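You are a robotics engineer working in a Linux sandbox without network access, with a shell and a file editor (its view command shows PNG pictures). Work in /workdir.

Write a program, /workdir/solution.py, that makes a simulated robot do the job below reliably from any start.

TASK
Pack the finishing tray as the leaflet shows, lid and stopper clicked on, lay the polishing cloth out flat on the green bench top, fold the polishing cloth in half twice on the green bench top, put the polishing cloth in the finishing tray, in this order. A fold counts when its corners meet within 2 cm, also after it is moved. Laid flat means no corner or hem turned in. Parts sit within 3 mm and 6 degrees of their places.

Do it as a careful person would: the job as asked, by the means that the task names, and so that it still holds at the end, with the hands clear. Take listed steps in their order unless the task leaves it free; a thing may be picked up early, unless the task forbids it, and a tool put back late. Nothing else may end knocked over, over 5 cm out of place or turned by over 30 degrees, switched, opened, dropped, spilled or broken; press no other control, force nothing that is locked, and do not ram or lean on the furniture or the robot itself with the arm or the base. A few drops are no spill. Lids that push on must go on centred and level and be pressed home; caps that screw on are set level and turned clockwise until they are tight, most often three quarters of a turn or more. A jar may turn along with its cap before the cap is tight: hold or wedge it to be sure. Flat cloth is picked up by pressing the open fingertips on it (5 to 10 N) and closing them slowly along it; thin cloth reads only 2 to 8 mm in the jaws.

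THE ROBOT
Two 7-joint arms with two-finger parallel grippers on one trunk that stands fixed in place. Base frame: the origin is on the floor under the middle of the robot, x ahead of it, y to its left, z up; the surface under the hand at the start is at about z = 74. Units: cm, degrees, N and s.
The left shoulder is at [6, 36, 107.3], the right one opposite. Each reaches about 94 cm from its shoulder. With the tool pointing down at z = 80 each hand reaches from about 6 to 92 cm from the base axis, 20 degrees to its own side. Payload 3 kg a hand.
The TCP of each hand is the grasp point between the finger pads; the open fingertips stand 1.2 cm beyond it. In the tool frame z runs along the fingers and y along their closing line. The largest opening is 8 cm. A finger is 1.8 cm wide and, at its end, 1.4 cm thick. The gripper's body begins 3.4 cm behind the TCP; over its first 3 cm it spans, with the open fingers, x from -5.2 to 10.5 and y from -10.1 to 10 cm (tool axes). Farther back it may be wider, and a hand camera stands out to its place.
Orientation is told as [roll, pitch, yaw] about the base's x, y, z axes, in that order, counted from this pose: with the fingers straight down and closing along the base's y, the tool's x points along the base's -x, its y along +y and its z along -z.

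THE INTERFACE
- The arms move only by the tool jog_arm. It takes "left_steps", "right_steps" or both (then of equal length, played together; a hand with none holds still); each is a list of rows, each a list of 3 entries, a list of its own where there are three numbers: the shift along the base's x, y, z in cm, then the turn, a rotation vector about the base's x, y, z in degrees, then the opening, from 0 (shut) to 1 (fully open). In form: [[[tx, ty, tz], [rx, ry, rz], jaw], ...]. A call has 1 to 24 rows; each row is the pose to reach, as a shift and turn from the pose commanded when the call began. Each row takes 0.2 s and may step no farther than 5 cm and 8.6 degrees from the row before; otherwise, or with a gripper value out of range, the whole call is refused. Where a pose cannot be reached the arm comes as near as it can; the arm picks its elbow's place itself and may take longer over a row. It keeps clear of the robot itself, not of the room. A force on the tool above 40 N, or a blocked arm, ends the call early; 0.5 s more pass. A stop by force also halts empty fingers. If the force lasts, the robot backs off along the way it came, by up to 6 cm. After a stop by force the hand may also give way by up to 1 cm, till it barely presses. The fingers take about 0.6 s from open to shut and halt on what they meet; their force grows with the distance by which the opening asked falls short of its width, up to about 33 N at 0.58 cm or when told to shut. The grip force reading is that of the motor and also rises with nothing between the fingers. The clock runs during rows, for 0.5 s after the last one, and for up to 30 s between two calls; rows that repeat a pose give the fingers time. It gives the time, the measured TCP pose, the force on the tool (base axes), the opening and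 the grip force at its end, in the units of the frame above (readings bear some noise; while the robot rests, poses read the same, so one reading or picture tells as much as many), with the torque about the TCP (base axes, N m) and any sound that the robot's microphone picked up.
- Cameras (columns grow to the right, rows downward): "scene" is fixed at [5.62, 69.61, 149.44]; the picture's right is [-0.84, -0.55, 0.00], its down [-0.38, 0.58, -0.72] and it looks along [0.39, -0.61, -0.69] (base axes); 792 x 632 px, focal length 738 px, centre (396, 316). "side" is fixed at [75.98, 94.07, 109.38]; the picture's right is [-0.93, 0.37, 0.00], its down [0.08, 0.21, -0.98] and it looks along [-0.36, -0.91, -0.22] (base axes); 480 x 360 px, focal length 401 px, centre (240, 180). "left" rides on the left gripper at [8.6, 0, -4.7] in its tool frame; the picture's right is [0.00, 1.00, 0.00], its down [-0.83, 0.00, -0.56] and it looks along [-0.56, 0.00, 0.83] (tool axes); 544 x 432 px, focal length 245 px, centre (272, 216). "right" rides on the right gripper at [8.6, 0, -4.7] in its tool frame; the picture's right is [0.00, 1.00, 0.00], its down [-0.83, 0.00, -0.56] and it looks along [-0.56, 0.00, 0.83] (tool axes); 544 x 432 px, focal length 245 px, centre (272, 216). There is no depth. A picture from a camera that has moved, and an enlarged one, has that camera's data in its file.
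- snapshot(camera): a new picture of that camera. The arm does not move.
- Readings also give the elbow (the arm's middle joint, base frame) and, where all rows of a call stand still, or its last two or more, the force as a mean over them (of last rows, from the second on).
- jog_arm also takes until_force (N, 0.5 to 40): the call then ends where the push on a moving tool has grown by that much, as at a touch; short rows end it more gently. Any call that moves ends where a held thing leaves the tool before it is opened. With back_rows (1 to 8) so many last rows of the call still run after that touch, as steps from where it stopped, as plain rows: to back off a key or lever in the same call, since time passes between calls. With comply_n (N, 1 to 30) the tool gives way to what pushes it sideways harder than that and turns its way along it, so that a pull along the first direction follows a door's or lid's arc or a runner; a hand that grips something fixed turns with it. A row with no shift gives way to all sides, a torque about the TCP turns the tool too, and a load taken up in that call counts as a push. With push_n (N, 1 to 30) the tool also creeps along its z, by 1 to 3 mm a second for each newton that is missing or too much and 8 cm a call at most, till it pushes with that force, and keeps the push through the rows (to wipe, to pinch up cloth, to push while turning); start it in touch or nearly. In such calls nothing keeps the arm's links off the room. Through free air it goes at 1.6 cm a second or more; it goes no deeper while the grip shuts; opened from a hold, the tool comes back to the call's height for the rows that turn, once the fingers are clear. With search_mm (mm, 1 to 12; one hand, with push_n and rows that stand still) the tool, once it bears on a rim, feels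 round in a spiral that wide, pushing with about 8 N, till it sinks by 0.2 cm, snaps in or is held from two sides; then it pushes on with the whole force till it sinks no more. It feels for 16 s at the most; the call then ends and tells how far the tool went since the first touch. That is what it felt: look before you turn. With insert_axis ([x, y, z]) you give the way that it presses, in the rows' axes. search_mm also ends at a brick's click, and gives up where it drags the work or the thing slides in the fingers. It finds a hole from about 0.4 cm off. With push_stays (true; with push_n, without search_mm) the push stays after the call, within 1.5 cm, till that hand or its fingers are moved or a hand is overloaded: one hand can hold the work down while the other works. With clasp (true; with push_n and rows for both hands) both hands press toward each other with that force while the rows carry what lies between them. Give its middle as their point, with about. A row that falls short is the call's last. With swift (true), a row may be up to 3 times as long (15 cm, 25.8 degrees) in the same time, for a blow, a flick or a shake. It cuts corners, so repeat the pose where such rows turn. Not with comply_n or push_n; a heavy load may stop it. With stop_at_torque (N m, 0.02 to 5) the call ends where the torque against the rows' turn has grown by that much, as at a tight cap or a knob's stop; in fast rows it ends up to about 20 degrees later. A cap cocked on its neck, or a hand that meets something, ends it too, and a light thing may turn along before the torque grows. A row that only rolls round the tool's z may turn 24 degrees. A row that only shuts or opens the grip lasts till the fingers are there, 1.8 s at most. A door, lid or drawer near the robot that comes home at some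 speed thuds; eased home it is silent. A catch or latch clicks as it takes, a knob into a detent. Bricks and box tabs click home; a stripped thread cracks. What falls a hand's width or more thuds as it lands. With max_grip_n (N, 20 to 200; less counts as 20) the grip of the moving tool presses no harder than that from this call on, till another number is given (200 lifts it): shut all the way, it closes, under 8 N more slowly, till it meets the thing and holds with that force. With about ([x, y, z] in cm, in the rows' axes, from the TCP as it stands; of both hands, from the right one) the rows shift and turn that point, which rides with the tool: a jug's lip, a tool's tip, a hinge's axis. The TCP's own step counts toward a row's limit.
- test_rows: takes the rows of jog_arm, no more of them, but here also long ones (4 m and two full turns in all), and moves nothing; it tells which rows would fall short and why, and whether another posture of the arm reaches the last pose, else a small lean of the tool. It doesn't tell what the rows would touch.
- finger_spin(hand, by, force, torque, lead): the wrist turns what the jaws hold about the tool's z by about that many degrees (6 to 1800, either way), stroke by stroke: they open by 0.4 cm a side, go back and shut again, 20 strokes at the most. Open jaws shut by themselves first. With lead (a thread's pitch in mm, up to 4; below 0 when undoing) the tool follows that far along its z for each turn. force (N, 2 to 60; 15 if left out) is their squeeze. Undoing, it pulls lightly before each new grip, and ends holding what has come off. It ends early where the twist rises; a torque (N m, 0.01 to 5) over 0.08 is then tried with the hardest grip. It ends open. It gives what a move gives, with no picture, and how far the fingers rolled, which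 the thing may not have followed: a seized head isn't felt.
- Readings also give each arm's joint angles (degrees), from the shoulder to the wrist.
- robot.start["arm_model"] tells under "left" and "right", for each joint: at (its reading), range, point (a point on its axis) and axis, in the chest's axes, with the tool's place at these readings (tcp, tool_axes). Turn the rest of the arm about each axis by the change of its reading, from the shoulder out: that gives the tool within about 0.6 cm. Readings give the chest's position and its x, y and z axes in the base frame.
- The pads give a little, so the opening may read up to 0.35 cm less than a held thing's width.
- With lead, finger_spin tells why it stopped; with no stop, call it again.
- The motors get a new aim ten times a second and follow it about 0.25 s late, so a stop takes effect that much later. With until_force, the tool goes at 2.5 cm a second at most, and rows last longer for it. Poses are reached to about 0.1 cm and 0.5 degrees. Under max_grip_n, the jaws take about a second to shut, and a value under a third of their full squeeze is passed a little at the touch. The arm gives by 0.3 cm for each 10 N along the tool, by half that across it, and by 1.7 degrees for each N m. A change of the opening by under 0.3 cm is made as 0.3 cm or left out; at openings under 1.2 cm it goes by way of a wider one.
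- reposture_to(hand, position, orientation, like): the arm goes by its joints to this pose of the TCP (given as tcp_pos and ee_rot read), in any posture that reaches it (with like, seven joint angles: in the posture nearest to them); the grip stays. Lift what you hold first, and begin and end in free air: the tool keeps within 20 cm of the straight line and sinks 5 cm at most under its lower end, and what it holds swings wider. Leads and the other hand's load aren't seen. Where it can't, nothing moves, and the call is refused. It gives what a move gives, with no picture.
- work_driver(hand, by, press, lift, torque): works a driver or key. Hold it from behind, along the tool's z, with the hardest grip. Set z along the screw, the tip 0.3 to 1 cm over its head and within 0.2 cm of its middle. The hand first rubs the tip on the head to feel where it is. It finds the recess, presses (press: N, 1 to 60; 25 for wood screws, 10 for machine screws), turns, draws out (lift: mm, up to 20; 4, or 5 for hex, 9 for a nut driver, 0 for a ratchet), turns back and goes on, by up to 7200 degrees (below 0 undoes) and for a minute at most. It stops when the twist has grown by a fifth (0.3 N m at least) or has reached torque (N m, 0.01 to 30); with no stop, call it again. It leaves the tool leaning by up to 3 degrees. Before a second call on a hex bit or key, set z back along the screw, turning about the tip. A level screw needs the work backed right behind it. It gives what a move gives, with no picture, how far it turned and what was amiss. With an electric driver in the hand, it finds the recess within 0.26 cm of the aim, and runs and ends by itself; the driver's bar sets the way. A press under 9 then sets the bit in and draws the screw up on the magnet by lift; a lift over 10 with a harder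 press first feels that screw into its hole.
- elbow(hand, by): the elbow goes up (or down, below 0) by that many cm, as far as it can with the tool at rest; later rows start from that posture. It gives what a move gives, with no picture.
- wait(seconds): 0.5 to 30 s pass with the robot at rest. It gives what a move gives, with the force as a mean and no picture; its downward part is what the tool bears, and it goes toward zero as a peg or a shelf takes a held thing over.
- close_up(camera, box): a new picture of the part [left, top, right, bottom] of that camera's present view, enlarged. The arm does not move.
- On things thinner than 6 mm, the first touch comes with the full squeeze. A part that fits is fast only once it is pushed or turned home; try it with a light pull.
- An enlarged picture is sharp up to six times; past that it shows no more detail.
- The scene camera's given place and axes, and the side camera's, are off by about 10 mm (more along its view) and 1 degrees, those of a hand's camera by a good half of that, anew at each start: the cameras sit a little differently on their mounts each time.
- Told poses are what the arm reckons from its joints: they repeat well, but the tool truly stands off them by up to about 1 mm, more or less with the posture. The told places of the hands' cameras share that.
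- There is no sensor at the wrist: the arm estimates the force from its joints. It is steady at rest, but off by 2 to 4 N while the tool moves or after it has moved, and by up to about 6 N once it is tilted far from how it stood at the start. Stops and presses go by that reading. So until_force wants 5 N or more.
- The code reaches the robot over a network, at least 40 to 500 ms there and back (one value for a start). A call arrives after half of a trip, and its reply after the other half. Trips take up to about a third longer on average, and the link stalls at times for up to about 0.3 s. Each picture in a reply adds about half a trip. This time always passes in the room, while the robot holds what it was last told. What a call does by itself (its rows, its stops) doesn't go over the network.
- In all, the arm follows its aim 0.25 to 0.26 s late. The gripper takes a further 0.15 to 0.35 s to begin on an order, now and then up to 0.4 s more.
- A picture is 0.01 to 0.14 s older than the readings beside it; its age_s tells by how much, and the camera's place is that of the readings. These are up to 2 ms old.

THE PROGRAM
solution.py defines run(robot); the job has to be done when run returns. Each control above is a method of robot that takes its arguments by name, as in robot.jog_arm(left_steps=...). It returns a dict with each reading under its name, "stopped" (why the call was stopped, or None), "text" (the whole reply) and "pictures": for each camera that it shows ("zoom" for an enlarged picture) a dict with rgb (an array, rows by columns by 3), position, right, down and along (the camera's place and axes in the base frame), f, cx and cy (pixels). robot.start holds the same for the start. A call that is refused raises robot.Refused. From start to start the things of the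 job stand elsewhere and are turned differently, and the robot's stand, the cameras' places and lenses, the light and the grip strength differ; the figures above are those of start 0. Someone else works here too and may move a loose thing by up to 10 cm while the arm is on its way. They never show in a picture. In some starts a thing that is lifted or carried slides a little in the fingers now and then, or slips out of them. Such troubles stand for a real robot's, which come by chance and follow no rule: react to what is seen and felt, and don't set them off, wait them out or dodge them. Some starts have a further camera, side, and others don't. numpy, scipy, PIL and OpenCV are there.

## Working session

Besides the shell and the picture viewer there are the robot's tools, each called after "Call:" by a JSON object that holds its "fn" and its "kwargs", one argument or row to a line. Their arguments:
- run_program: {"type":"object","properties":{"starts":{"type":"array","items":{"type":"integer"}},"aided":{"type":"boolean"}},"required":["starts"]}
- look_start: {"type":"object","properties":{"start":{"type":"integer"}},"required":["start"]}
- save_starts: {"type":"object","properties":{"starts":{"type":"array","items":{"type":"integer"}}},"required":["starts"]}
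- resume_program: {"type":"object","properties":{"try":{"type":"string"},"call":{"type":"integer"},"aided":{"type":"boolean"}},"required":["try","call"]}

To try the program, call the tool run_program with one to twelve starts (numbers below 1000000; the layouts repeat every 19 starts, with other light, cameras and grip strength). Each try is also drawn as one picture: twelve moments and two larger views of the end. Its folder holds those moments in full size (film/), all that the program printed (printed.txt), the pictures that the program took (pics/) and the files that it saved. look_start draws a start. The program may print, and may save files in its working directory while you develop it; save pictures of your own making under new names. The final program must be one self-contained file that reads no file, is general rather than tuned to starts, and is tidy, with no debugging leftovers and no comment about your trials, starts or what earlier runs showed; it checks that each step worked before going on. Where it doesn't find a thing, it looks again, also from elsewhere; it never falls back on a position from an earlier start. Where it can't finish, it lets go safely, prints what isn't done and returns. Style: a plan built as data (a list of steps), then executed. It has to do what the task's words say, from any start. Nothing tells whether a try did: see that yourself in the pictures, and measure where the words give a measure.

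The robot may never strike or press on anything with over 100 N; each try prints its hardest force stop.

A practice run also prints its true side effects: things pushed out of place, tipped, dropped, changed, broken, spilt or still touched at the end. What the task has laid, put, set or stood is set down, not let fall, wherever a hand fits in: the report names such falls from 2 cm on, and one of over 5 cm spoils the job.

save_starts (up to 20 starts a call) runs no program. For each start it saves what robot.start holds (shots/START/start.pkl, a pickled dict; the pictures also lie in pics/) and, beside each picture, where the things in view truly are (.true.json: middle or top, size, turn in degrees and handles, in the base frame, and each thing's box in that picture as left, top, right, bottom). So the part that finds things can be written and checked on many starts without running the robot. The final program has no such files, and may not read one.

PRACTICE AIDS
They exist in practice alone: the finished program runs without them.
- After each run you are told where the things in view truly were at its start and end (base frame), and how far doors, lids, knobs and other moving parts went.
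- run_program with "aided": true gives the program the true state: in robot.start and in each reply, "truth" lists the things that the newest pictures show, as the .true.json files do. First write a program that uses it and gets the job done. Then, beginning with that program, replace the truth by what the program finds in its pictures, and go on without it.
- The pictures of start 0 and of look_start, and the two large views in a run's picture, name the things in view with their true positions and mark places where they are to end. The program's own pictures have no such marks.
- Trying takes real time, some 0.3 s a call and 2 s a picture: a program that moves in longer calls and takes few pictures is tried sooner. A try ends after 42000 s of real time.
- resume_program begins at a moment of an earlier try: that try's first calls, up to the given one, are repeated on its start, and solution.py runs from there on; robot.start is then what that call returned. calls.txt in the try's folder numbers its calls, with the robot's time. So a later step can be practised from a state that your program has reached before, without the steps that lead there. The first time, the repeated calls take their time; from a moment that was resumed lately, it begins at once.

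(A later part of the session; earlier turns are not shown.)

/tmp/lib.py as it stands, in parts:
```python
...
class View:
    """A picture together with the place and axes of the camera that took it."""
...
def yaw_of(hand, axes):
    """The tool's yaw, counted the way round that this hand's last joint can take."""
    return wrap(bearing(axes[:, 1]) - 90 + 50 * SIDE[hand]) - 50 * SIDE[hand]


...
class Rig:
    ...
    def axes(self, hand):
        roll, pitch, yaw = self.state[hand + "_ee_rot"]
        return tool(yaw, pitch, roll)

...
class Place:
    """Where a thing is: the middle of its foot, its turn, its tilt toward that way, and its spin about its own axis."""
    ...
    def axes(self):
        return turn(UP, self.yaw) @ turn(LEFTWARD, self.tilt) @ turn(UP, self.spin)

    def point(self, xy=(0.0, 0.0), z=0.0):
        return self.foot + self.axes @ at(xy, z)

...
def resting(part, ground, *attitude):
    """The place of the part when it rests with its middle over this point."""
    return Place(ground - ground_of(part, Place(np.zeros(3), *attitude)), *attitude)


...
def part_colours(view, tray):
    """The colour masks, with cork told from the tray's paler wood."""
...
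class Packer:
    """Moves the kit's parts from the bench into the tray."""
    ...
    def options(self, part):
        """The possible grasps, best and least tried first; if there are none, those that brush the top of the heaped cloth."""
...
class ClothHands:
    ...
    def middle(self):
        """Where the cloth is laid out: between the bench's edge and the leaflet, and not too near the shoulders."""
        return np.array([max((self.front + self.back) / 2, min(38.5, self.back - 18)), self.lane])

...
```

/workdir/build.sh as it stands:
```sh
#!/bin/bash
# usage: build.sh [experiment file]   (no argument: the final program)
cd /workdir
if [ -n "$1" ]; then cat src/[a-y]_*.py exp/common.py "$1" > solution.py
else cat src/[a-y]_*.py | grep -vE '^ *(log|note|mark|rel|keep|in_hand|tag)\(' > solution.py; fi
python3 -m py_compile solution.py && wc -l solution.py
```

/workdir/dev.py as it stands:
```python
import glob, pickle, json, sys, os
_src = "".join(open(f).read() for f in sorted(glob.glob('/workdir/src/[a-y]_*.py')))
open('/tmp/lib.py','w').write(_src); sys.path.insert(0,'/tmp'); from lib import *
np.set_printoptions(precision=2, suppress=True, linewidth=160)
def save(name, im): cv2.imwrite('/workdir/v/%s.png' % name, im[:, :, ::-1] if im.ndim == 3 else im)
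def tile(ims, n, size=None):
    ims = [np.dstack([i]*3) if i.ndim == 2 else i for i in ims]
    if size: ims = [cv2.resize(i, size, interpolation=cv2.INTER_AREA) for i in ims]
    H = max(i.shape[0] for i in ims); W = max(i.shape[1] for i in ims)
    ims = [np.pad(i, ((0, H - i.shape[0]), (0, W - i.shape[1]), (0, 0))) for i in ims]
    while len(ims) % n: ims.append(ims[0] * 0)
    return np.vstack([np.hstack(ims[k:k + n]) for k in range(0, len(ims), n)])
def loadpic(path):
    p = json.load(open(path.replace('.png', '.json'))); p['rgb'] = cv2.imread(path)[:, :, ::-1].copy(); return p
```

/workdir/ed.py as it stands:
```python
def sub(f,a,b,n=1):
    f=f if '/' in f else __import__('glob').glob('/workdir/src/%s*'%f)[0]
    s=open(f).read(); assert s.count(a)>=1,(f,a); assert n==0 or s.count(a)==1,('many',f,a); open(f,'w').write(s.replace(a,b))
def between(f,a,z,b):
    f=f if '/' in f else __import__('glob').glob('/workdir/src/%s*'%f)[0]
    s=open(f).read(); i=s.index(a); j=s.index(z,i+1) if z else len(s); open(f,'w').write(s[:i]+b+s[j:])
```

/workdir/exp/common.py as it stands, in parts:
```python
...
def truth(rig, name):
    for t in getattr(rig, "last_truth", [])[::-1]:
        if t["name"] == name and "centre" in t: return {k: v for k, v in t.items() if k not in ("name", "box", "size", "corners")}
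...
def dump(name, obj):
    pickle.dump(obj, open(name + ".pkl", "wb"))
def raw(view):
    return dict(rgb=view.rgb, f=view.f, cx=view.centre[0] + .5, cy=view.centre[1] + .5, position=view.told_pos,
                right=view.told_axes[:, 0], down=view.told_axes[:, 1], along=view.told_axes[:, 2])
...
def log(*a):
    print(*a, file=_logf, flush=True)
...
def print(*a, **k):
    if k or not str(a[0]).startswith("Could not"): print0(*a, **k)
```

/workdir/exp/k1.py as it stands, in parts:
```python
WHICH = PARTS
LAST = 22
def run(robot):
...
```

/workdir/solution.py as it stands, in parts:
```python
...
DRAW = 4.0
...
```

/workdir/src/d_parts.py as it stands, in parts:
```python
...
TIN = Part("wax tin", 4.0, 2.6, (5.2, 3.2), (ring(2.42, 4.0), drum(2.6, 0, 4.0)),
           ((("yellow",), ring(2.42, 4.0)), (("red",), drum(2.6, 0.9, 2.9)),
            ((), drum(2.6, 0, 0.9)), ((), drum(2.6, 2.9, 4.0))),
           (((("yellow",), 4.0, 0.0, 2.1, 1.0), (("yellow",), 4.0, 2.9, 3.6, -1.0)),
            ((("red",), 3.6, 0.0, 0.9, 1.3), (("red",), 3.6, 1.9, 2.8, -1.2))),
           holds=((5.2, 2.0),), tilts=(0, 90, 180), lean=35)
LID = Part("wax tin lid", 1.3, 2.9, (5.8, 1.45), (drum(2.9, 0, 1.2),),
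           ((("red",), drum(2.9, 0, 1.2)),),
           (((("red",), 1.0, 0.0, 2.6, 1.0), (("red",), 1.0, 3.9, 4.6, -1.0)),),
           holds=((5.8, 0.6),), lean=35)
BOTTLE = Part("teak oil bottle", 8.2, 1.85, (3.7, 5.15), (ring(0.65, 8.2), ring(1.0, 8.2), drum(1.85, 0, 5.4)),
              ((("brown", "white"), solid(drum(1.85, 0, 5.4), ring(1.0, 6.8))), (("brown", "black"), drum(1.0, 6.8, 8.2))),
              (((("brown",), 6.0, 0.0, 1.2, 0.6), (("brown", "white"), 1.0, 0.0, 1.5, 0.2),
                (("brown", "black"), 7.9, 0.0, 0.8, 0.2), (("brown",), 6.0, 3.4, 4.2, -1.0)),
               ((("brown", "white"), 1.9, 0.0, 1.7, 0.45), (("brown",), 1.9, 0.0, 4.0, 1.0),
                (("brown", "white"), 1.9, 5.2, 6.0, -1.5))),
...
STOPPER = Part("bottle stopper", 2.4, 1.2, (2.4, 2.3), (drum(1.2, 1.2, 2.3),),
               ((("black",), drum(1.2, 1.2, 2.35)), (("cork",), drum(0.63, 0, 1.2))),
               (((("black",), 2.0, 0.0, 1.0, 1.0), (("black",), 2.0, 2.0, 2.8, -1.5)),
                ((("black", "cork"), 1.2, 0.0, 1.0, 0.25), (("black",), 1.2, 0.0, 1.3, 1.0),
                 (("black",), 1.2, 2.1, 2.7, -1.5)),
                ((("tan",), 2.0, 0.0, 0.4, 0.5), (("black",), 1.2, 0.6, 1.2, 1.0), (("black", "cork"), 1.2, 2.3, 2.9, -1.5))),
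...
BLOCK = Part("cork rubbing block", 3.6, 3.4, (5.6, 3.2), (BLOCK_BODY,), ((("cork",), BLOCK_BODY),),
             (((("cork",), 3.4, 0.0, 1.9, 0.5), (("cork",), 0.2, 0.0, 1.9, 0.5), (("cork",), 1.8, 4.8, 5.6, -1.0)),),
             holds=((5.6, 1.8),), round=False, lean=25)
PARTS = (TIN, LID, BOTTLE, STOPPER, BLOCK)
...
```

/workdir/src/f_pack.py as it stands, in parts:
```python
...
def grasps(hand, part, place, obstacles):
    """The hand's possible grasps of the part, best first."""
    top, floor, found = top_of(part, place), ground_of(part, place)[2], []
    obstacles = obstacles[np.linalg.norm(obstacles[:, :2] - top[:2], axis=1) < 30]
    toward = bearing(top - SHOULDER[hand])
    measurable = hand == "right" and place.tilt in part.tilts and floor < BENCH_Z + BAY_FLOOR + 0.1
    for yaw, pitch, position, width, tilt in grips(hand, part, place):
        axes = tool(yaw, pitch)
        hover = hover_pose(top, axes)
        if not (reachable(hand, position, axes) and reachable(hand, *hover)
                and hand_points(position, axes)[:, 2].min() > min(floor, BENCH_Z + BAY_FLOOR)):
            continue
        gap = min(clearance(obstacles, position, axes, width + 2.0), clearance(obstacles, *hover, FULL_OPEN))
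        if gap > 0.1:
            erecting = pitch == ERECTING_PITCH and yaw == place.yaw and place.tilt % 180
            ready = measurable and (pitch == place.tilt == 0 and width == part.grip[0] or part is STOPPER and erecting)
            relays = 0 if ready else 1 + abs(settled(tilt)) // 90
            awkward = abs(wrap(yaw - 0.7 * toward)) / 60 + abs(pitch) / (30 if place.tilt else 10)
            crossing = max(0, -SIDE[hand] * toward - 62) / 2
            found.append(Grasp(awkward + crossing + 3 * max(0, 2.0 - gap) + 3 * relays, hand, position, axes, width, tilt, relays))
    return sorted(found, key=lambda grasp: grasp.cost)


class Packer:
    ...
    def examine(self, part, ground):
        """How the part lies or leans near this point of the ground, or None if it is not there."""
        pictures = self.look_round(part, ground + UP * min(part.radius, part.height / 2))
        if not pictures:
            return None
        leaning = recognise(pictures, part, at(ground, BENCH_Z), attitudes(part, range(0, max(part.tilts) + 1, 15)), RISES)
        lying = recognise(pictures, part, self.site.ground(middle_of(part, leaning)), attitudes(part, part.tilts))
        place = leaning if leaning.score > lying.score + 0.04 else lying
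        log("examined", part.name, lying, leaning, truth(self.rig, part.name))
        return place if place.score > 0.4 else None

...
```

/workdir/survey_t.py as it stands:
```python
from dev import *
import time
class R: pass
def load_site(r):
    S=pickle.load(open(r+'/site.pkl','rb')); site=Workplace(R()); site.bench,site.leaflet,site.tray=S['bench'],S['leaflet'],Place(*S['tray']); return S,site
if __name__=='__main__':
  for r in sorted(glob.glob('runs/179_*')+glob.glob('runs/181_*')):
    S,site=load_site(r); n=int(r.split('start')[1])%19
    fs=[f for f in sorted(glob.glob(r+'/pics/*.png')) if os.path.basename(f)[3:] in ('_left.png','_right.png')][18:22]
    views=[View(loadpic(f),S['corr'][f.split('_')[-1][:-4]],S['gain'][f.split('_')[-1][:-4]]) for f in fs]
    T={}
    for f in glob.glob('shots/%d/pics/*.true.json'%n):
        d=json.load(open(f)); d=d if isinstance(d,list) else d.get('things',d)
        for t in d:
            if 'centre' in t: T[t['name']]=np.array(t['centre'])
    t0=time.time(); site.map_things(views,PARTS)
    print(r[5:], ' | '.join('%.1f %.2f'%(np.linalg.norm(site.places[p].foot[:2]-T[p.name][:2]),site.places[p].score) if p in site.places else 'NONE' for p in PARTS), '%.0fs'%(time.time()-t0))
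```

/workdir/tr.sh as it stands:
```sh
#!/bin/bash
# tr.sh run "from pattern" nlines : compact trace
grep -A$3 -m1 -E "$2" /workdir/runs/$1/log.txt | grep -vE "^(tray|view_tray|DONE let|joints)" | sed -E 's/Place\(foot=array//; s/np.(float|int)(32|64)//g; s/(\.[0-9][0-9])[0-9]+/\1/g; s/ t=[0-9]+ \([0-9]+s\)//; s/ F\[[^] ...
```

```bash
cd /workdir && sed -i "s/^    S,site=load_site(r); n=/    if not os.path.exists(r+'\/site.pkl'): continue\n&/" survey_t.py && python3 survey_t.py | tail -12
cat >> exp/common.py <<'E'
_examine, _look_round = Packer.examine, Packer.look_round
def _lr(self, part, middle):
    self.pics = _look_round(self, part, middle); self.eye = "left" if middle[1] > 5 else "right"; return self.pics
def _ex(self, part, ground):
    place = _examine(self, part, ground); rig = self.rig; rig.exams = getattr(rig, "exams", 0) + 1
    dump("exam_%02d" % rig.exams, dict(part=PARTS.index(part), ground=ground, views=[raw(p.view) for p in self.pics], corr=rig.correction[self.eye],
         tray=(self.site.tray.foot, self.site.tray.yaw), truth=truth(rig, part.name), n=rig.n))
    return place
Packer.examine, Packer.look_round = _ex, _lr
Place.__repr__ = lambda p: "P(%s y%.0f t%.0f s%.0f %.2f)" % (np.round(p.foot, 2), p.yaw, p.tilt, p.spin, p.score)
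E
./build.sh exp/k1.py
cat > t.py <<'E'
from survey_t import *
r='runs/181_start22'; S,site=load_site(r); pk=Packer(site)
for part,xy,att,z in ((LID,(13.8,12.4),(90,45),0),(LID,(5,12.5),(90,45),0),(TIN,(0,30),(180,90),0),(TIN,(0,30),(0,90),0),(BLOCK,(0,15),(90,90),0),(BLOCK,(0,30),(0,90,90),0),(BOTTLE,(0,0),(30,90),.6),(BOTTLE,(0,0),(150,90),.6),(STOPPER,(0,12.8),(0,65),0),(STOPPER,(0,12.8),(0,180),0),(STOPPER,(0,30),(30,65),0),(STOPPER,(0,30),(0,0),0),(BLOCK,(0,30),(0,0),0),(TIN,(11.2,8.4),(90,30),1.5)):
    site.places={part:resting(part,site.tray.point(xy,z),*att)}; t0=time.time(); o=pk.options(part)
    print(part.name,xy,att,len(o),[(g.hand[0],round(yaw_of(g.hand,g.axes)),round(np.degrees(np.arcsin(g.axes[2,0]))),round(float(g.width),1),g.tilt,g.relays,round(float(g.cost),1)) for g in o[:2]],'%.1fs'%(time.time()-t0))
E
python3 t.py
```

```text
179_start13 0.1 0.95 | 0.2 0.99 | 0.4 0.78 | 0.3 0.83 | 0.1 0.99 3s
179_start16 0.1 0.95 | 0.1 0.99 | 0.4 0.78 | 0.1 0.78 | 0.4 0.96 3s
179_start17 0.1 0.97 | 0.2 0.99 | 0.5 0.88 | 0.2 0.83 | 0.3 0.99 3s
179_start18 0.1 0.96 | 0.1 0.99 | 0.7 0.87 | 0.1 0.80 | 0.0 0.99 3s
181_start20 0.1 0.96 | 0.2 0.99 | 0.3 0.88 | 0.1 0.75 | 0.2 0.99 3s
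181_start22 0.1 0.95 | 0.1 0.98 | 0.1 0.94 | 0.3 0.87 | 0.2 0.99 3s
181_start24 0.2 0.96 | 0.1 0.99 | 0.3 0.93 | 0.2 0.72 | 0.5 0.98 3s
181_start25 0.1 0.96 | 0.2 0.99 | 0.2 0.91 | 0.1 0.83 | 0.3 0.99 3s
181_start27 0.1 0.95 | 0.1 0.99 | 0.4 0.85 | 0.1 0.82 | 0.4 0.99 3s
181_start29 0.1 0.97 | 0.1 0.99 | 0.4 0.90 | 0.1 0.77 | 0.3 0.99 3s
181_start31 0.2 0.93 | 0.3 0.98 | 0.3 0.74 | 0.1 0.85 | 0.4 0.98 3s
181_start33 0.2 0.97 | 0.3 0.99 | 0.1 0.84 | 0.2 0.80 | 0.3 0.99 3s
2609 solution.py
wax tin lid (13.8, 12.4) (90, 45) 0 [] 0.0s
wax tin lid (5, 12.5) (90, 45) 0 [] 0.0s
wax tin (0, 30) (180, 90) 52 [('r', 0, 0, 5.2, 35, 1, 3.4), ('l', 0, 0, 5.2, 35, 1, 3.5)] 0.0s
wax tin (0, 30) (0, 90) 52 [('r', 0, 40, 5.2, 35, 1, 4.7), ('l', -180, 0, 5.2, 35, 1, 5.5)] 0.0s
cork rubbing block (0, 15) (90, 90) 11 [('l', -90, -10, 5.6, 25, 1, 4.2), ('l', -90, -25, 5.6, 25, 1, 4.7)] 0.0s
cork rubbing block (0, 30) (0, 90, 90) 28 [('r', 0, 40, 4.0, 25, 1, 4.7), ('l', -180, -10, 4.0, 25, 1, 5.8)] 0.0s
teak oil bottle (0, 0) (30, 90) 8 [('r', 30, 0, 3.7, 90, 2, 6.5), ('r', 30, -10, 3.7, 90, 2, 6.9)] 0.0s
teak oil bottle (0, 0) (150, 90) 17 [('r', -30, 0, 2.0, 90, 2, 6.5), ('r', -30, 0, 3.7, 90, 2, 6.5)] 0.0s
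bottle stopper (0, 12.8) (0, 65) 8 [('l', -90, -25, 2.9, 65, 2, 11.1), ('r', 90, 40, 2.9, 65, 2, 11.8)] 0.0s
bottle stopper (0, 12.8) (0, 180) 13 [('l', -93, -25, 2.4, 260, 2, 11.6), ('l', -83, -25, 2.4, 260, 2, 12.2)] 0.1s
bottle stopper (0, 30) (30, 65) 34 [('r', 30, 40, 2.4, 0, 0, 1.5), ('l', -150, -10, 2.4, 0, 1, 5.3)] 0.0s
bottle stopper (0, 30) (0, 0) 320 [('r', 21, 0, 2.4, 0, 0, 0.0), ('r', 31, 0, 2.4, 0, 0, 0.2)] 0.2s
cork rubbing block (0, 30) (0, 0) 34 [('r', 0, 0, 5.6, 0, 0, 0.4), ('r', 180, 0, 5.6, 0, 0, 2.6)] 0.0s
wax tin (11.2, 8.4) (90, 30) 11 [('r', -75, -25, 5.2, 0, 1, 9.3), ('r', 75, -25, 5.2, 35, 1, 9.5)] 0.0s
```

```bash
cd /workdir && cat > /tmp/e.py <<'E'
from ed import *
sub('f_','abs(pitch) / (30 if place.tilt else 10)','abs(pitch) / (30 if place.tilt else 10) - width / 2')
E
PYTHONPATH=. python3 /tmp/e.py; sed -i 's/^LAST = 22/LAST = 11/' exp/k1.py; ./build.sh exp/k1.py
```

```text
2609 solution.py
```

Call:
{"fn": "run_program", "kwargs": {
  "starts": [22,27],
  "aided": true
}}

```text
start 22: the program ran to its end; ended at 2513 s after 1212 calls; force stops 1, the hardest at 40 N; side effects: none; picture: runs/182_start22/film.png
truly, at the start (base frame, cm): wax tin middle [41.2, 6.1, 76.0], turned 160.0 degrees; teak oil bottle middle [45.6, 40.6, 78.1], turned 82.0 degrees; cork rubbing block middle [51.9, 17.8, 75.8], turned -124.0 degrees; wax tin lid middle [42.4, 29.3, 74.6], turned 56.0 degrees; bottle stopper middle [53.4, 28.2, 75.2], turned 14.0 degrees; polishing cloth middle [76.8, 24.9, 76.0], its own corners [[70.1, 29.3, 74.1], [67.7, 19.9, 74.3], [84.4, 24.3, 74.2], [84.1, 32.9, 74.7]], 23% lying open; green bench top top [63.5, -5.0, 74.0], turned -90.0 degrees; finishing tray top [48.5, -38.0, 74.6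], turned -90.0 degrees; leaflet middle [79.2, -12.7, 87.3], turned -92.0 degrees
truly, at the end (base frame, cm): wax tin middle [63.1, -30.4, 77.2], turned -118.0 degrees; teak oil bottle middle [63.3, -38.3, 79.3], turned 117.0 degrees; cork rubbing block middle [51.9, 17.8, 75.8], turned -124.0 degrees; wax tin lid middle [64.4, -24.5, 76.2], turned -11.0 degrees; bottle stopper middle [63.3, -38.3, 83.4], turned 50.0 degrees; polishing cloth middle [76.8, 24.9, 76.0], its own corners [[70.1, 29.3, 74.1], [67.7, 19.9, 74.3], [84.4, 24.3, 74.2], [84.1, 32.9, 74.7]], 23% lying open; green bench top top [63.5, -5.0, 74.0], turned -90.0 degrees; finishing tray top [48.5, -38.0, 74.6], turned -90.0 degrees; lid middle [51.0, 92.5, 115.8], turned 0.0 degrees; water bottle middle [51.0, 92.5, 105.4], turned 0.0 degrees; box of wood screws middle [34.0, 92.5, 97.4], turned 0.0 degrees; leaflet middle [79.2, -12.7, 87.3], turned -92.0 degrees
in.score, 2), (again.foot - place.foot).round(2), round(painted_share(view, part, place), 2))
                                                                                  ~~~~~~~~~~~~~^^^^^^^^^^^^^^^^^^^
  File "solution.py", line 648, in painted_share
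    return np.any([masks[name] for name in names], 0)[silhouette(view, points, place)].mean()
                   ~~~~~^^^^^^
KeyError: 'cork'

['ok', 'FAIL', 'ok', 'ok']

start 27: the program ran to its end; ended at 1048 s after 476 calls; force stops 0; side effects: none; picture: runs/182_start27/film.png
truly, at the start (base frame, cm): wax tin middle [36.8, -3.3, 76.0], turned -159.0 degrees; teak oil bottle middle [38.7, 8.9, 78.1], turned -121.0 degrees; cork rubbing block middle [46.9, 9.8, 75.8], turned 96.0 degrees; wax tin lid middle [31.6, 19.7, 74.6], turned -105.0 degrees; bottle stopper middle [47.7, 16.9, 75.2], turned -2.0 degrees; polishing cloth middle [68.0, 18.8, 75.9], its own corners [[63.3, 26.2, 74.1], [57.4, 18.8, 75.1], [77.2, 16.1, 74.1], [75.6, 26.0, 74.1]], 25% lying open; green bench top top [58.5, -15.0, 74.0], turned -90.0 degrees; finishing tray top [43.5, -48.0, 74.6], turned -90.0 degrees; leaflet middle [74.7, -19.3, 87.3], turned -93.0 degrees; finishing tray middle [47.0, -48.0, 75.4], turned -90.0 degrees
truly, at the end (base frame, cm): wax tin middle [58.1, -40.6, 77.2], turned 148.0 degrees; teak oil bottle middle [58.2, -48.4, 79.3], turned -142.0 degrees; cork rubbing block middle [46.9, 9.8, 75.8], turned 96.0 degrees; wax tin lid middle [47.2, -6.0, 74.7], turned 62.0 degrees; bottle stopper middle [58.2, -48.4, 83.4], turned -156.0 degrees; polishing cloth middle [68.0, 18.8, 75.9], its own corners [[63.3, 26.2, 74.1], [57.4, 18.8, 75.1], [77.2, 16.1, 74.1], [75.6, 26.0, 74.1]], 25% lying open; green bench top top [58.5, -15.0, 74.0], turned -90.0 degrees; finishing tray top [43.5, -48.0, 74.6], turned -90.0 degrees; water bottle middle [46.0, 82.5, 105.4], turned 0.0 degrees; box of wood screws middle [29.0, 82.5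, 97.4], turned 0.0 degrees; leaflet middle [74.7, -19.3, 87.3], turned -93.0 degrees
in.score, 2), (again.foot - place.foot).round(2), round(painted_share(view, part, place), 2))
                                                                                  ~~~~~~~~~~~~~^^^^^^^^^^^^^^^^^^^
  File "solution.py", line 648, in painted_share
    return np.any([masks[name] for name in names], 0)[silhouette(view, points, place)].mean()
                   ~~~~~^^^^^^
KeyError: 'cork'

['ok', 'FAIL', 'ok', 'ok']
```

```bash
cd /workdir && cat > chaos.sh <<'E'
#!/bin/bash
cd /workdir; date; for r in $(ls runs | tail -$1); do echo == $r; grep -E "^(DROP|LANDED|RESULT|TROUBLE|DRAW|FAILED)|limit at" runs/$r/log.txt | grep -v " dropped" | sed -E 's/ P\(.*//; s/TROUBLE pack the (wax tin lid|wax tin|teak oil bottle|bottle stopper|cork rubbing block)/ !/; s/(wax tin lid)/lid/g; s/wax tin/tin/g; s/teak oil //g; s/bottle stopper/stopper/g; s/cork rubbing //g; s/LANDED [a-z]+//; s/RESULT [a-z]+ ok ([0-9]+).*/ok \1/' | cut -c1-90 | tr '\n' ';' | sed 's/;DROP/\n/g'; echo; done
E
./chaos.sh 2; grep -h examined runs/182*/log.txt | sed -E "s/, .foot_top.*//; s/examined//; s/[{}']//g" | cut -c1-200
```

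```text
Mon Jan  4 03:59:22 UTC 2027
== 182_start22
DROP tin #51; [11.   7.8] z 4.2 tilt 35; ! the tin slid in the fingers; ! the tin left the fingers;ok 114
 lid #165; [12.5 13.1] z 2.3 tilt 40;DRAW lid;DRAW lid;DRAW lid;DRAW lid;DRAW lid;DRAW lid;DRAW lid;DRAW lid;DRAW lid; ! the lid could not be picked up;DRAW lid;DRAW lid;DRAW lid;DRAW lid;DRAW lid;DRAW lid;DRAW lid;DRAW lid;DRAW lid; ! the lid could not be picked up;DRAW lid;DRAW lid;DRAW lid;DRAW lid;DRAW lid;DRAW lid;DRAW lid;DRAW lid;DRAW lid; ! the lid could not be picked up;RESULT lid FAIL 547 [12.4 13.5] z 2.2 tilt 35; ! the bottle left the fingers
 bottle #753; [1.4 0.4] z 2.4 tilt 90;#781  t=1606 (4s) r [48.46, -7.79, 78.72] [-1, 0, 140] w0.00 F[-1.6, -1.1, 14.4] e-5 stopp; ! the bottle left the fingers;ok 173; ! the stopper left the fingers
 stopper #979; [-5.3 -0.7] z 1.8 tilt 180; ! the stopper is not in sight;ok 335;FAILED Traceback (most recent call last):;
== 182_start27
DROP tin #51; [11.6 10.8] z 4.8 tilt 0;ok 69
 lid #120; [13.  17.9] z 0.7 tilt 180; ! the lid does not go into its place; ! the lid does not go into its place; ! the lid does not go into its place;RESULT lid FAIL 140 [ 0.3 42.1] z 0.7 tilt 180
 bottle #259; [3.7 5.8] z 4.7 tilt 0;ok 58
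 stopper #318; [ 4.6 15.6] z 1.2 tilt 180;ok 166;FAILED Traceback (most recent call last):;
 wax tin P([ 62.12 -31.29  76.8 ] y0 t0 s0 0.65) P([ 63.54 -29.42  76.5 ] y240 t30 s0 0.80) centre: [63.1, -30.2, 78.2], yaw: 137.0, tilt: 35
 wax tin P([50.55 -9.88 74.  ] y0 t0 s0 0.90) P([50.59 -9.84 74.  ] y0 t0 s0 0.90) centre: [50.6, -9.9, 76.0], yaw: -97.0, tilt: 0
 wax tin lid P([ 65.16 -25.32  74.  ] y0 t0 s0 0.80) P([ 64.44 -25.3   76.05] y90 t45 s0 0.91) centre: [64.6, -24.9, 76.3], yaw: -9.0, tilt: 40
 wax tin lid P([ 65.08 -25.28  74.  ] y0 t0 s0 0.81) P([ 64.44 -25.15  75.75] y75 t30 s0 0.90) centre: [64.5, -24.8, 76.3], yaw: -9.0, tilt: 39
 wax tin lid P([ 65.08 -25.19  74.  ] y0 t0 s0 0.81) P([ 64.36 -25.02  75.75] y75 t30 s0 0.91) centre: [64.5, -24.7, 76.2], yaw: -10.0, tilt: 38
 wax tin lid P([ 65.08 -25.11  74.  ] y0 t0 s0 0.81) P([ 64.44 -25.02  75.75] y75 t30 s0 0.90) centre: [64.5, -24.7, 76.2], yaw: -10.0, tilt: 38
 wax tin lid P([ 65.08 -25.19  74.  ] y0 t0 s0 0.82) P([ 64.36 -25.02  75.75] y75 t30 s0 0.91) centre: [64.5, -24.7, 76.2], yaw: -10.0, tilt: 38
 wax tin lid P([ 65.08 -25.15  74.  ] y0 t0 s0 0.81) P([ 64.36 -25.02  75.75] y75 t30 s0 0.91) centre: [64.5, -24.7, 76.2], yaw: -10.0, tilt: 37
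 wax tin lid P([ 65.08 -25.15  74.  ] y0 t0 s0 0.81) P([ 64.36 -25.02  75.75] y75 t30 s0 0.91) centre: [64.5, -24.7, 76.2], yaw: -10.0, tilt: 37
 wax tin lid P([ 65.08 -25.11  74.  ] y0 t0 s0 0.81) P([ 64.36 -24.94  75.75] y75 t30 s0 0.91) centre: [64.5, -24.7, 76.2], yaw: -10.0, tilt: 37
 wax tin lid P([ 65.08 -25.11  74.  ] y0 t0 s0 0.81) P([ 64.36 -24.94  75.75] y75 t30 s0 0.91) centre: [64.5, -24.7, 76.2], yaw: -10.0, tilt: 37
 wax tin lid P([ 65.08 -25.11  74.  ] y0 t0 s0 0.82) P([ 64.36 -24.94  75.75] y75 t30 s0 0.91) centre: [64.5, -24.7, 76.2], yaw: -10.0, tilt: 37
 wax tin lid P([ 65.08 -25.11  74.  ] y0 t0 s0 0.81) P([ 64.36 -24.94  75.75] y75 t30 s0 0.91) centre: [64.5, -24.7, 76.2], yaw: -10.0, tilt: 37
 wax tin lid P([ 65.08 -25.11  74.  ] y0 t0 s0 0.82) P([ 64.36 -24.94  75.75] y75 t30 s0 0.91) centre: [64.5, -24.7, 76.2], yaw: -10.0, tilt: 37
 wax tin lid P([ 64.79 -24.99  74.  ] y0 t0 s0 0.84) P([ 64.35 -24.94  75.75] y75 t30 s0 0.93) centre: [64.5, -24.7, 76.2], yaw: -10.0, tilt: 37
 wax tin lid P([ 65.   -25.07  74.  ] y0 t0 s0 0.81) P([ 64.36 -24.9   75.75] y75 t30 s0 0.91) centre: [64.5, -24.6, 76.2], yaw: -10.0, tilt: 37
 wax tin lid P([ 65.   -25.11  74.  ] y0 t0 s0 0.81) P([ 64.28 -24.94  75.75] y75 t30 s0 0.91) centre: [64.5, -24.6, 76.2], yaw: -10.0, tilt: 37
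 wax tin lid P([ 64.96 -25.11  74.  ] y0 t0 s0 0.82) P([ 64.44 -24.98  75.45] y75 t30 s0 0.91) centre: [64.5, -24.6, 76.2], yaw: -10.0, tilt: 37
 wax tin lid P([ 65.   -25.07  74.  ] y0 t0 s0 0.82) P([ 64.28 -24.9   75.75] y75 t30 s0 0.91) centre: [64.5, -24.6, 76.2], yaw: -10.0, tilt: 36
 wax tin lid P([ 64.71 -24.99  74.  ] y0 t0 s0 0.84) P([ 64.39 -24.98  75.45] y75 t30 s0 0.91) centre: [64.5, -24.6, 76.2], yaw: -10.0, tilt: 36
 wax tin lid P([ 65.   -25.03  74.  ] y0 t0 s0 0.82) P([ 64.28 -24.9   75.75] y75 t30 s0 0.91) centre: [64.5, -24.6, 76.2], yaw: -10.0, tilt: 36
 wax tin lid P([ 65.   -25.03  74.  ] y0 t0 s0 0.82) P([ 64.28 -24.9   75.75] y75 t30 s0 0.91) centre: [64.5, -24.6, 76.2], yaw: -11.0, tilt: 36
 wax tin lid P([ 64.68 -24.9   74.  ] y0 t0 s0 0.84) P([ 64.44 -24.97  75.45] y75 t30 s0 0.92) centre: [64.5, -24.6, 76.2], yaw: -11.0, tilt: 36
 wax tin lid P([ 64.68 -24.9   74.  ] y0 t0 s0 0.84) P([ 64.44 -24.97  75.45] y75 t30 s0 0.93) centre: [64.5, -24.6, 76.2], yaw: -11.0, tilt: 36
 wax tin lid P([ 64.68 -24.9   74.  ] y0 t0 s0 0.84) P([ 64.36 -24.89  75.45] y75 t30 s0 0.92) centre: [64.5, -24.6, 76.2], yaw: -11.0, tilt: 36
 wax tin lid P([ 64.68 -24.86  74.  ] y0 t0 s0 0.84) P([ 64.36 -24.93  75.45] y75 t30 s0 0.93) centre: [64.4, -24.6, 76.2], yaw: -11.0, tilt: 36
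 wax tin lid P([ 64.68 -24.9   74.  ] y0 t0 s0 0.84) P([ 64.36 -24.89  75.45] y75 t30 s0 0.93) centre: [64.4, -24.6, 76.2], yaw: -11.0, tilt: 36
 wax tin lid P([ 64.68 -24.86  74.  ] y0 t0 s0 0.84) P([ 64.36 -24.93  75.45] y75 t30 s0 0.93) centre: [64.4, -24.5, 76.2], yaw: -11.0, tilt: 36
 wax tin lid P([ 64.6  -24.82  74.  ] y0 t0 s0 0.84) P([ 64.28 -24.85  75.75] y75 t30 s0 0.93) centre: [64.4, -24.5, 76.2], yaw: -11.0, tilt: 36
 teak oil bottle P([54.03 24.81 75.85] y90 t90 s0 0.81) P([53.99 24.77 75.85] y90 t90 s0 0.80) centre: [53.9, 28.8, 75.9], yaw: -178.0, tilt: 90
 teak oil bottle P([ 57.53 -37.63  76.45] y180 t90 s0 0.87) P([ 57.57 -37.59  76.45] y180 t90 s0 0.87) centre: [53.5, -37.6, 76.4], yaw: -92.0, tilt: 90
 teak oil bottle P([47.27 -5.77 75.85] y315 t90 s0 0.77) P([47.31 -5.81 75.85] y315 t90 s0 0.77) centre: [50.2, -8.6, 75.8], yaw: 49.0, tilt: 90
 teak oil bottle P([44.33 -3.16 75.85] y345 t90 s0 0.77) P([44.37 -3.2  75.85] y345 t90 s0 0.77) centre: [48.3, -4.2, 75.8], yaw: 70.0, tilt: 90
 bottle stopper P([61.25 25.17 76.35] y0 t180 s0 0.64) P([61.21 25.21 76.65] y0 t180 s0 0.64) centre: [61.1, 25.2, 75.2], yaw: 69.0, tilt: 180
 bottle stopper P([50.48 -4.03 75.2 ] y195 t90 s0 0.68) P([50.44 -3.99 75.2 ] y195 t90 s0 0.67) centre: [49.4, -4.3, 75.2], yaw: 101.0, tilt: 90
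 bottle stopper P([54.15 -9.17 74.58] y255 t65 s0 0.77) P([54.1  -9.26 74.55] y255 t60 s0 0.76) centre: [53.8, -10.2, 75.0], yaw: 105.0, tilt: 60
 bottle stopper P([48.17 -4.35 74.58] y345 t65 s0 0.65) P([48.26 -4.4  74.55] y345 t60 s0 0.64) centre: [49.3, -4.6, 75.0], yaw: -169.0, tilt: 60
 bottle stopper P([ 46.75 -38.7   76.95] y0 t180 s0 0.23) P([ 46.57 -38.88  77.18] y45 t165 s0 0.25) centre: [46.8, -38.7, 75.8], yaw: -22.0, tilt: 180
 bottle stopper P([ 38.19 -28.49  75.8 ] y75 t90 s0 0.05) P([ 38.04 -28.83  77.41] y75 t135 s0 0.05) centre: [46.8, -38.7, 75.8], yaw: -22.0, tilt: 180
 bottle stopper P([ 65.71 -28.6   79.15] y0 t180 s0 0.14) P([ 64.83 -27.94  80.78] y105 t165 s0 0.16) centre: [46.8, -38.7, 75.8], yaw: -22.0, tilt: 180
 bottle stopper P([ 61.97 -26.99  79.15] y0 t180 s0 0.08) P([ 62.77 -27.65  76.81] y120 t120 s0 0.09) centre: [46.8, -38.7, 75.8], yaw: -22.0, tilt: 180
 bottle stopper P([ 38.02 -29.    76.95] y0 t180 s0 0.05) P([ 37.76 -28.9   77.27] y45 t105 s0 0.05) centre: [46.8, -38.7, 75.8], yaw: -22.0, tilt: 180
 bottle stopper P([ 59.7  -28.52  75.8 ] y270 t90 s0 0.07) P([ 57.5  -27.51  80.11] y165 t120 s0 0.08) centre: [46.8, -38.7, 75.8], yaw: -22.0, tilt: 180
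 bottle stopper P([ 50.43 -25.88  74.  ] y0 t0 s0 0.02) P([ 50.89 -24.44  75.75] y255 t75 s0 0.02) centre: [46.8, -38.7, 75.8], yaw: -22.0, tilt: 180
 bottle stopper P([ 70.14 -30.5   76.35] y0 t180 s0 0.24) P([ 70.36 -30.58  76.94] y195 t150 s0 0.29) centre: [46.8, -38.7, 75.8], yaw: -22.0, tilt: 180
 bottle stopper P([ 49.78 -27.73  74.58] y75 t65 s0 0.02) P([ 48.92 -24.52  74.85] y285 t75 s0 0.02) centre: [46.8, -38.7, 75.8], yaw: -22.0, tilt: 180
 bottle stopper P([ 46.67 -38.62  74.6 ] y0 t0 s0 0.30) P([ 46.49 -38.88  77.18] y45 t165 s0 0.33) centre: [46.8, -38.7, 75.8], yaw: -22.0, tilt: 180
 bottle stopper P([ 48.16 -24.55  75.18] y285 t65 s0 0.02) P([ 44.53 -27.92  75.2 ] y75 t90 s0 0.02) centre: [46.8, -38.7, 75.8], yaw: -22.0, tilt: 180
 bottle stopper P([ 55.83 -28.04  75.8 ] y105 t90 s0 0.03) P([ 54.12 -28.44  79.1 ] y90 t90 s0 0.03) centre: [46.8, -38.7, 75.8], yaw: -22.0, tilt: 180
 bottle stopper P([ 62.47 -27.51  78.  ] y150 t90 s0 0.06) P([ 62.77 -27.67  76.67] y120 t105 s0 0.07) centre: [46.8, -38.7, 75.8], yaw: -22.0, tilt: 180
 bottle stopper P([ 38.32 -28.48  75.8 ] y90 t90 s0 0.05) P([ 37.5  -29.52  78.17] y60 t105 s0 0.05) centre: [46.8, -38.7, 75.8], yaw: -22.0, tilt: 180
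 bottle stopper P([ 63.66 -37.77  79.15] y0 t180 s0 0.14) P([ 62.6  -36.63  80.87] y315 t105 s0 0.19) centre: [46.8, -38.7, 75.8], yaw: -22.0, tilt: 180
 bottle stopper P([ 58.44 -28.45  78.  ] y345 t90 s0 0.07) P([ 59.68 -29.73  76.51] y90 t135 s0 0.09) centre: [46.8, -38.7, 75.8], yaw: -22.0, tilt: 180
 bottle stopper P([ 38.1  -28.48  75.8 ] y75 t90 s0 0.05) P([ 38.07 -28.9   78.31] y75 t135 s0 0.06) centre: [46.8, -38.7, 75.8], yaw: -22.0, tilt: 180
 bottle stopper P([ 48.   -37.97  75.18] y210 t65 s0 0.47) P([ 46.5  -38.75  74.  ] y0 t0 s0 0.47) centre: [46.8, -38.7, 75.8], yaw: -22.0, tilt: 180
 bottle stopper P([45.25 -3.52 74.58] y345 t65 s0 0.63) P([45.34 -3.69 74.55] y345 t60 s0 0.61) centre: [46.4, -3.9, 75.0], yaw: 58.0, tilt: 60
 wax tin P([ 58.72 -37.18  76.8 ] y0 t0 s0 0.90) P([ 58.68 -37.22  76.7 ] y0 t0 s0 0.92) centre: [58.7, -37.2, 78.8], yaw: 171.0, tilt: 0
 wax tin lid P([ 60.13 -30.08  74.  ] y0 t0 s0 0.95) P([ 60.09 -30.12  74.  ] y0 t0 s0 0.94) centre: [60.0, -30.1, 74.7], yaw: 154.0, tilt: 180
 wax tin lid P([52.25  1.92 74.  ] y0 t0 s0 0.95) P([52.29  1.96 74.  ] y0 t0 s0 0.95) centre: [52.3, 1.9, 74.7], yaw: 72.0, tilt: 180
 teak oil bottle P([ 50.82 -42.17  74.6 ] y0 t0 s0 0.78) P([ 50.86 -42.13  74.6 ] y0 t0 s0 0.78) centre: [50.8, -42.2, 78.7], yaw: -151.0, tilt: 0
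 bottle stopper P([ 51.63 -32.33  76.35] y0 t180 s0 0.67) P([ 51.67 -32.37  76.65] y0 t180 s0 0.66) centre: [51.6, -32.4, 75.2], yaw: 63.0, tilt: 180
 bottle stopper P([ 39.07 -16.79  74.58] y120 t65 s0 0.62) P([ 39.01 -16.71  74.55] y120 t60 s0 0.61) centre: [38.5, -15.8, 75.0], yaw: 4.0, tilt: 60
 bottle stopper P([37.49  1.82 74.58] y330 t65 s0 0.66) P([37.57  1.76 74.55] y330 t60 s0 0.65) centre: [38.4, 1.2, 75.0], yaw: -142.0, tilt: 60
 bottle stopper P([ 36.07 -13.63  74.58] y330 t65 s0 0.59) P([ 35.65 -13.91  74.85] y345 t75 s0 0.58) centre: [37.0, -14.3, 75.0], yaw: -121.0, tilt: 61
 bottle stopper P([37.33  2.   74.  ] y0 t0 s0 0.80) P([37.29  1.96 74.3 ] y0 t0 s0 0.79) centre: [37.3, 2.0, 75.2], yaw: -125.0, tilt: 0
```

```bash
cd /workdir && cat > exam_t.py <<'E'
from dev import *
import time
def load(f):
    d=pickle.load(open(f,'rb')); d['views']=[View(v,d['corr']) for v in d['views']]; d['tray']=Place(*d['tray']); d['part']=PARTS[d['part']]; return d
def show(d,k):
    v=d['views'][k]; m=part_colours(v,d['tray']); im=np.full_like(v.rgb,120)
    for n,c in (('green',(0,120,0)),('red',(255,0,0)),('yellow',(255,255,0)),('white',(255,255,255)),('cork',(255,160,60)),('brown',(110,50,0)),('black',(0,0,0))): im[m[n]]=c
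    return v.rgb,im
E
cat > t.py <<'E'
from exam_t import *
fs=sorted(glob.glob('runs/182_*/exam_*.pkl')); D=[load(f) for f in fs]
sel=[D[2],[d for d in D if d['part'] is LID and d['truth']['tilt']==180][0],[d for d in D if d['part'] is STOPPER and d['truth']['centre'][1]<-38][0]]
ims=[]
for d in sel: ims+=[show(d,0)[0],show(d,1)[0],show(d,2)[0],show(d,1)[1]]
save('a',tile(ims,4,(380,302)))
E
python3 t.py; ./tr.sh 182_start22 "^DRAW" 7; ./tr.sh 182_start22 "^#774" 10
```

```text
DRAW wax tin lid P[ 64.44 -25.3 76.05] y90 t45 s0 0.91 [-0.26 0.97 0. ] right 1.0
#185 r [64.4, -24.55, 89.11] [0, 0, 0] w0.00 
#186 r [64.35, -24.51, 83.12] [0, 0, 0] w0.00 
#187 r [64.4, -24.56, 79.1] [0, 0, 0] w0.00 stopped in row 16 right hand: TOUCH was asked; the commanded pose now lie 
#188 r [63.34, -20.77, 78.01] [0, 0, 0] w0.00 
#189 r [63.37, -20.72, 86.97] [0, 0, 0] w0.00 
#190 l [38.03, 57.95, 116.0] [0, 0, 0] w8.00 r [63.36, -20.8, 101.99] [0, 0, 0] w0.00 
#191 l [51.95, 26.95, 112.05] [0, -5, 0] w8.00 r [52.05, -26.79, 111.94] [0, -5, 0] w7.98 
```

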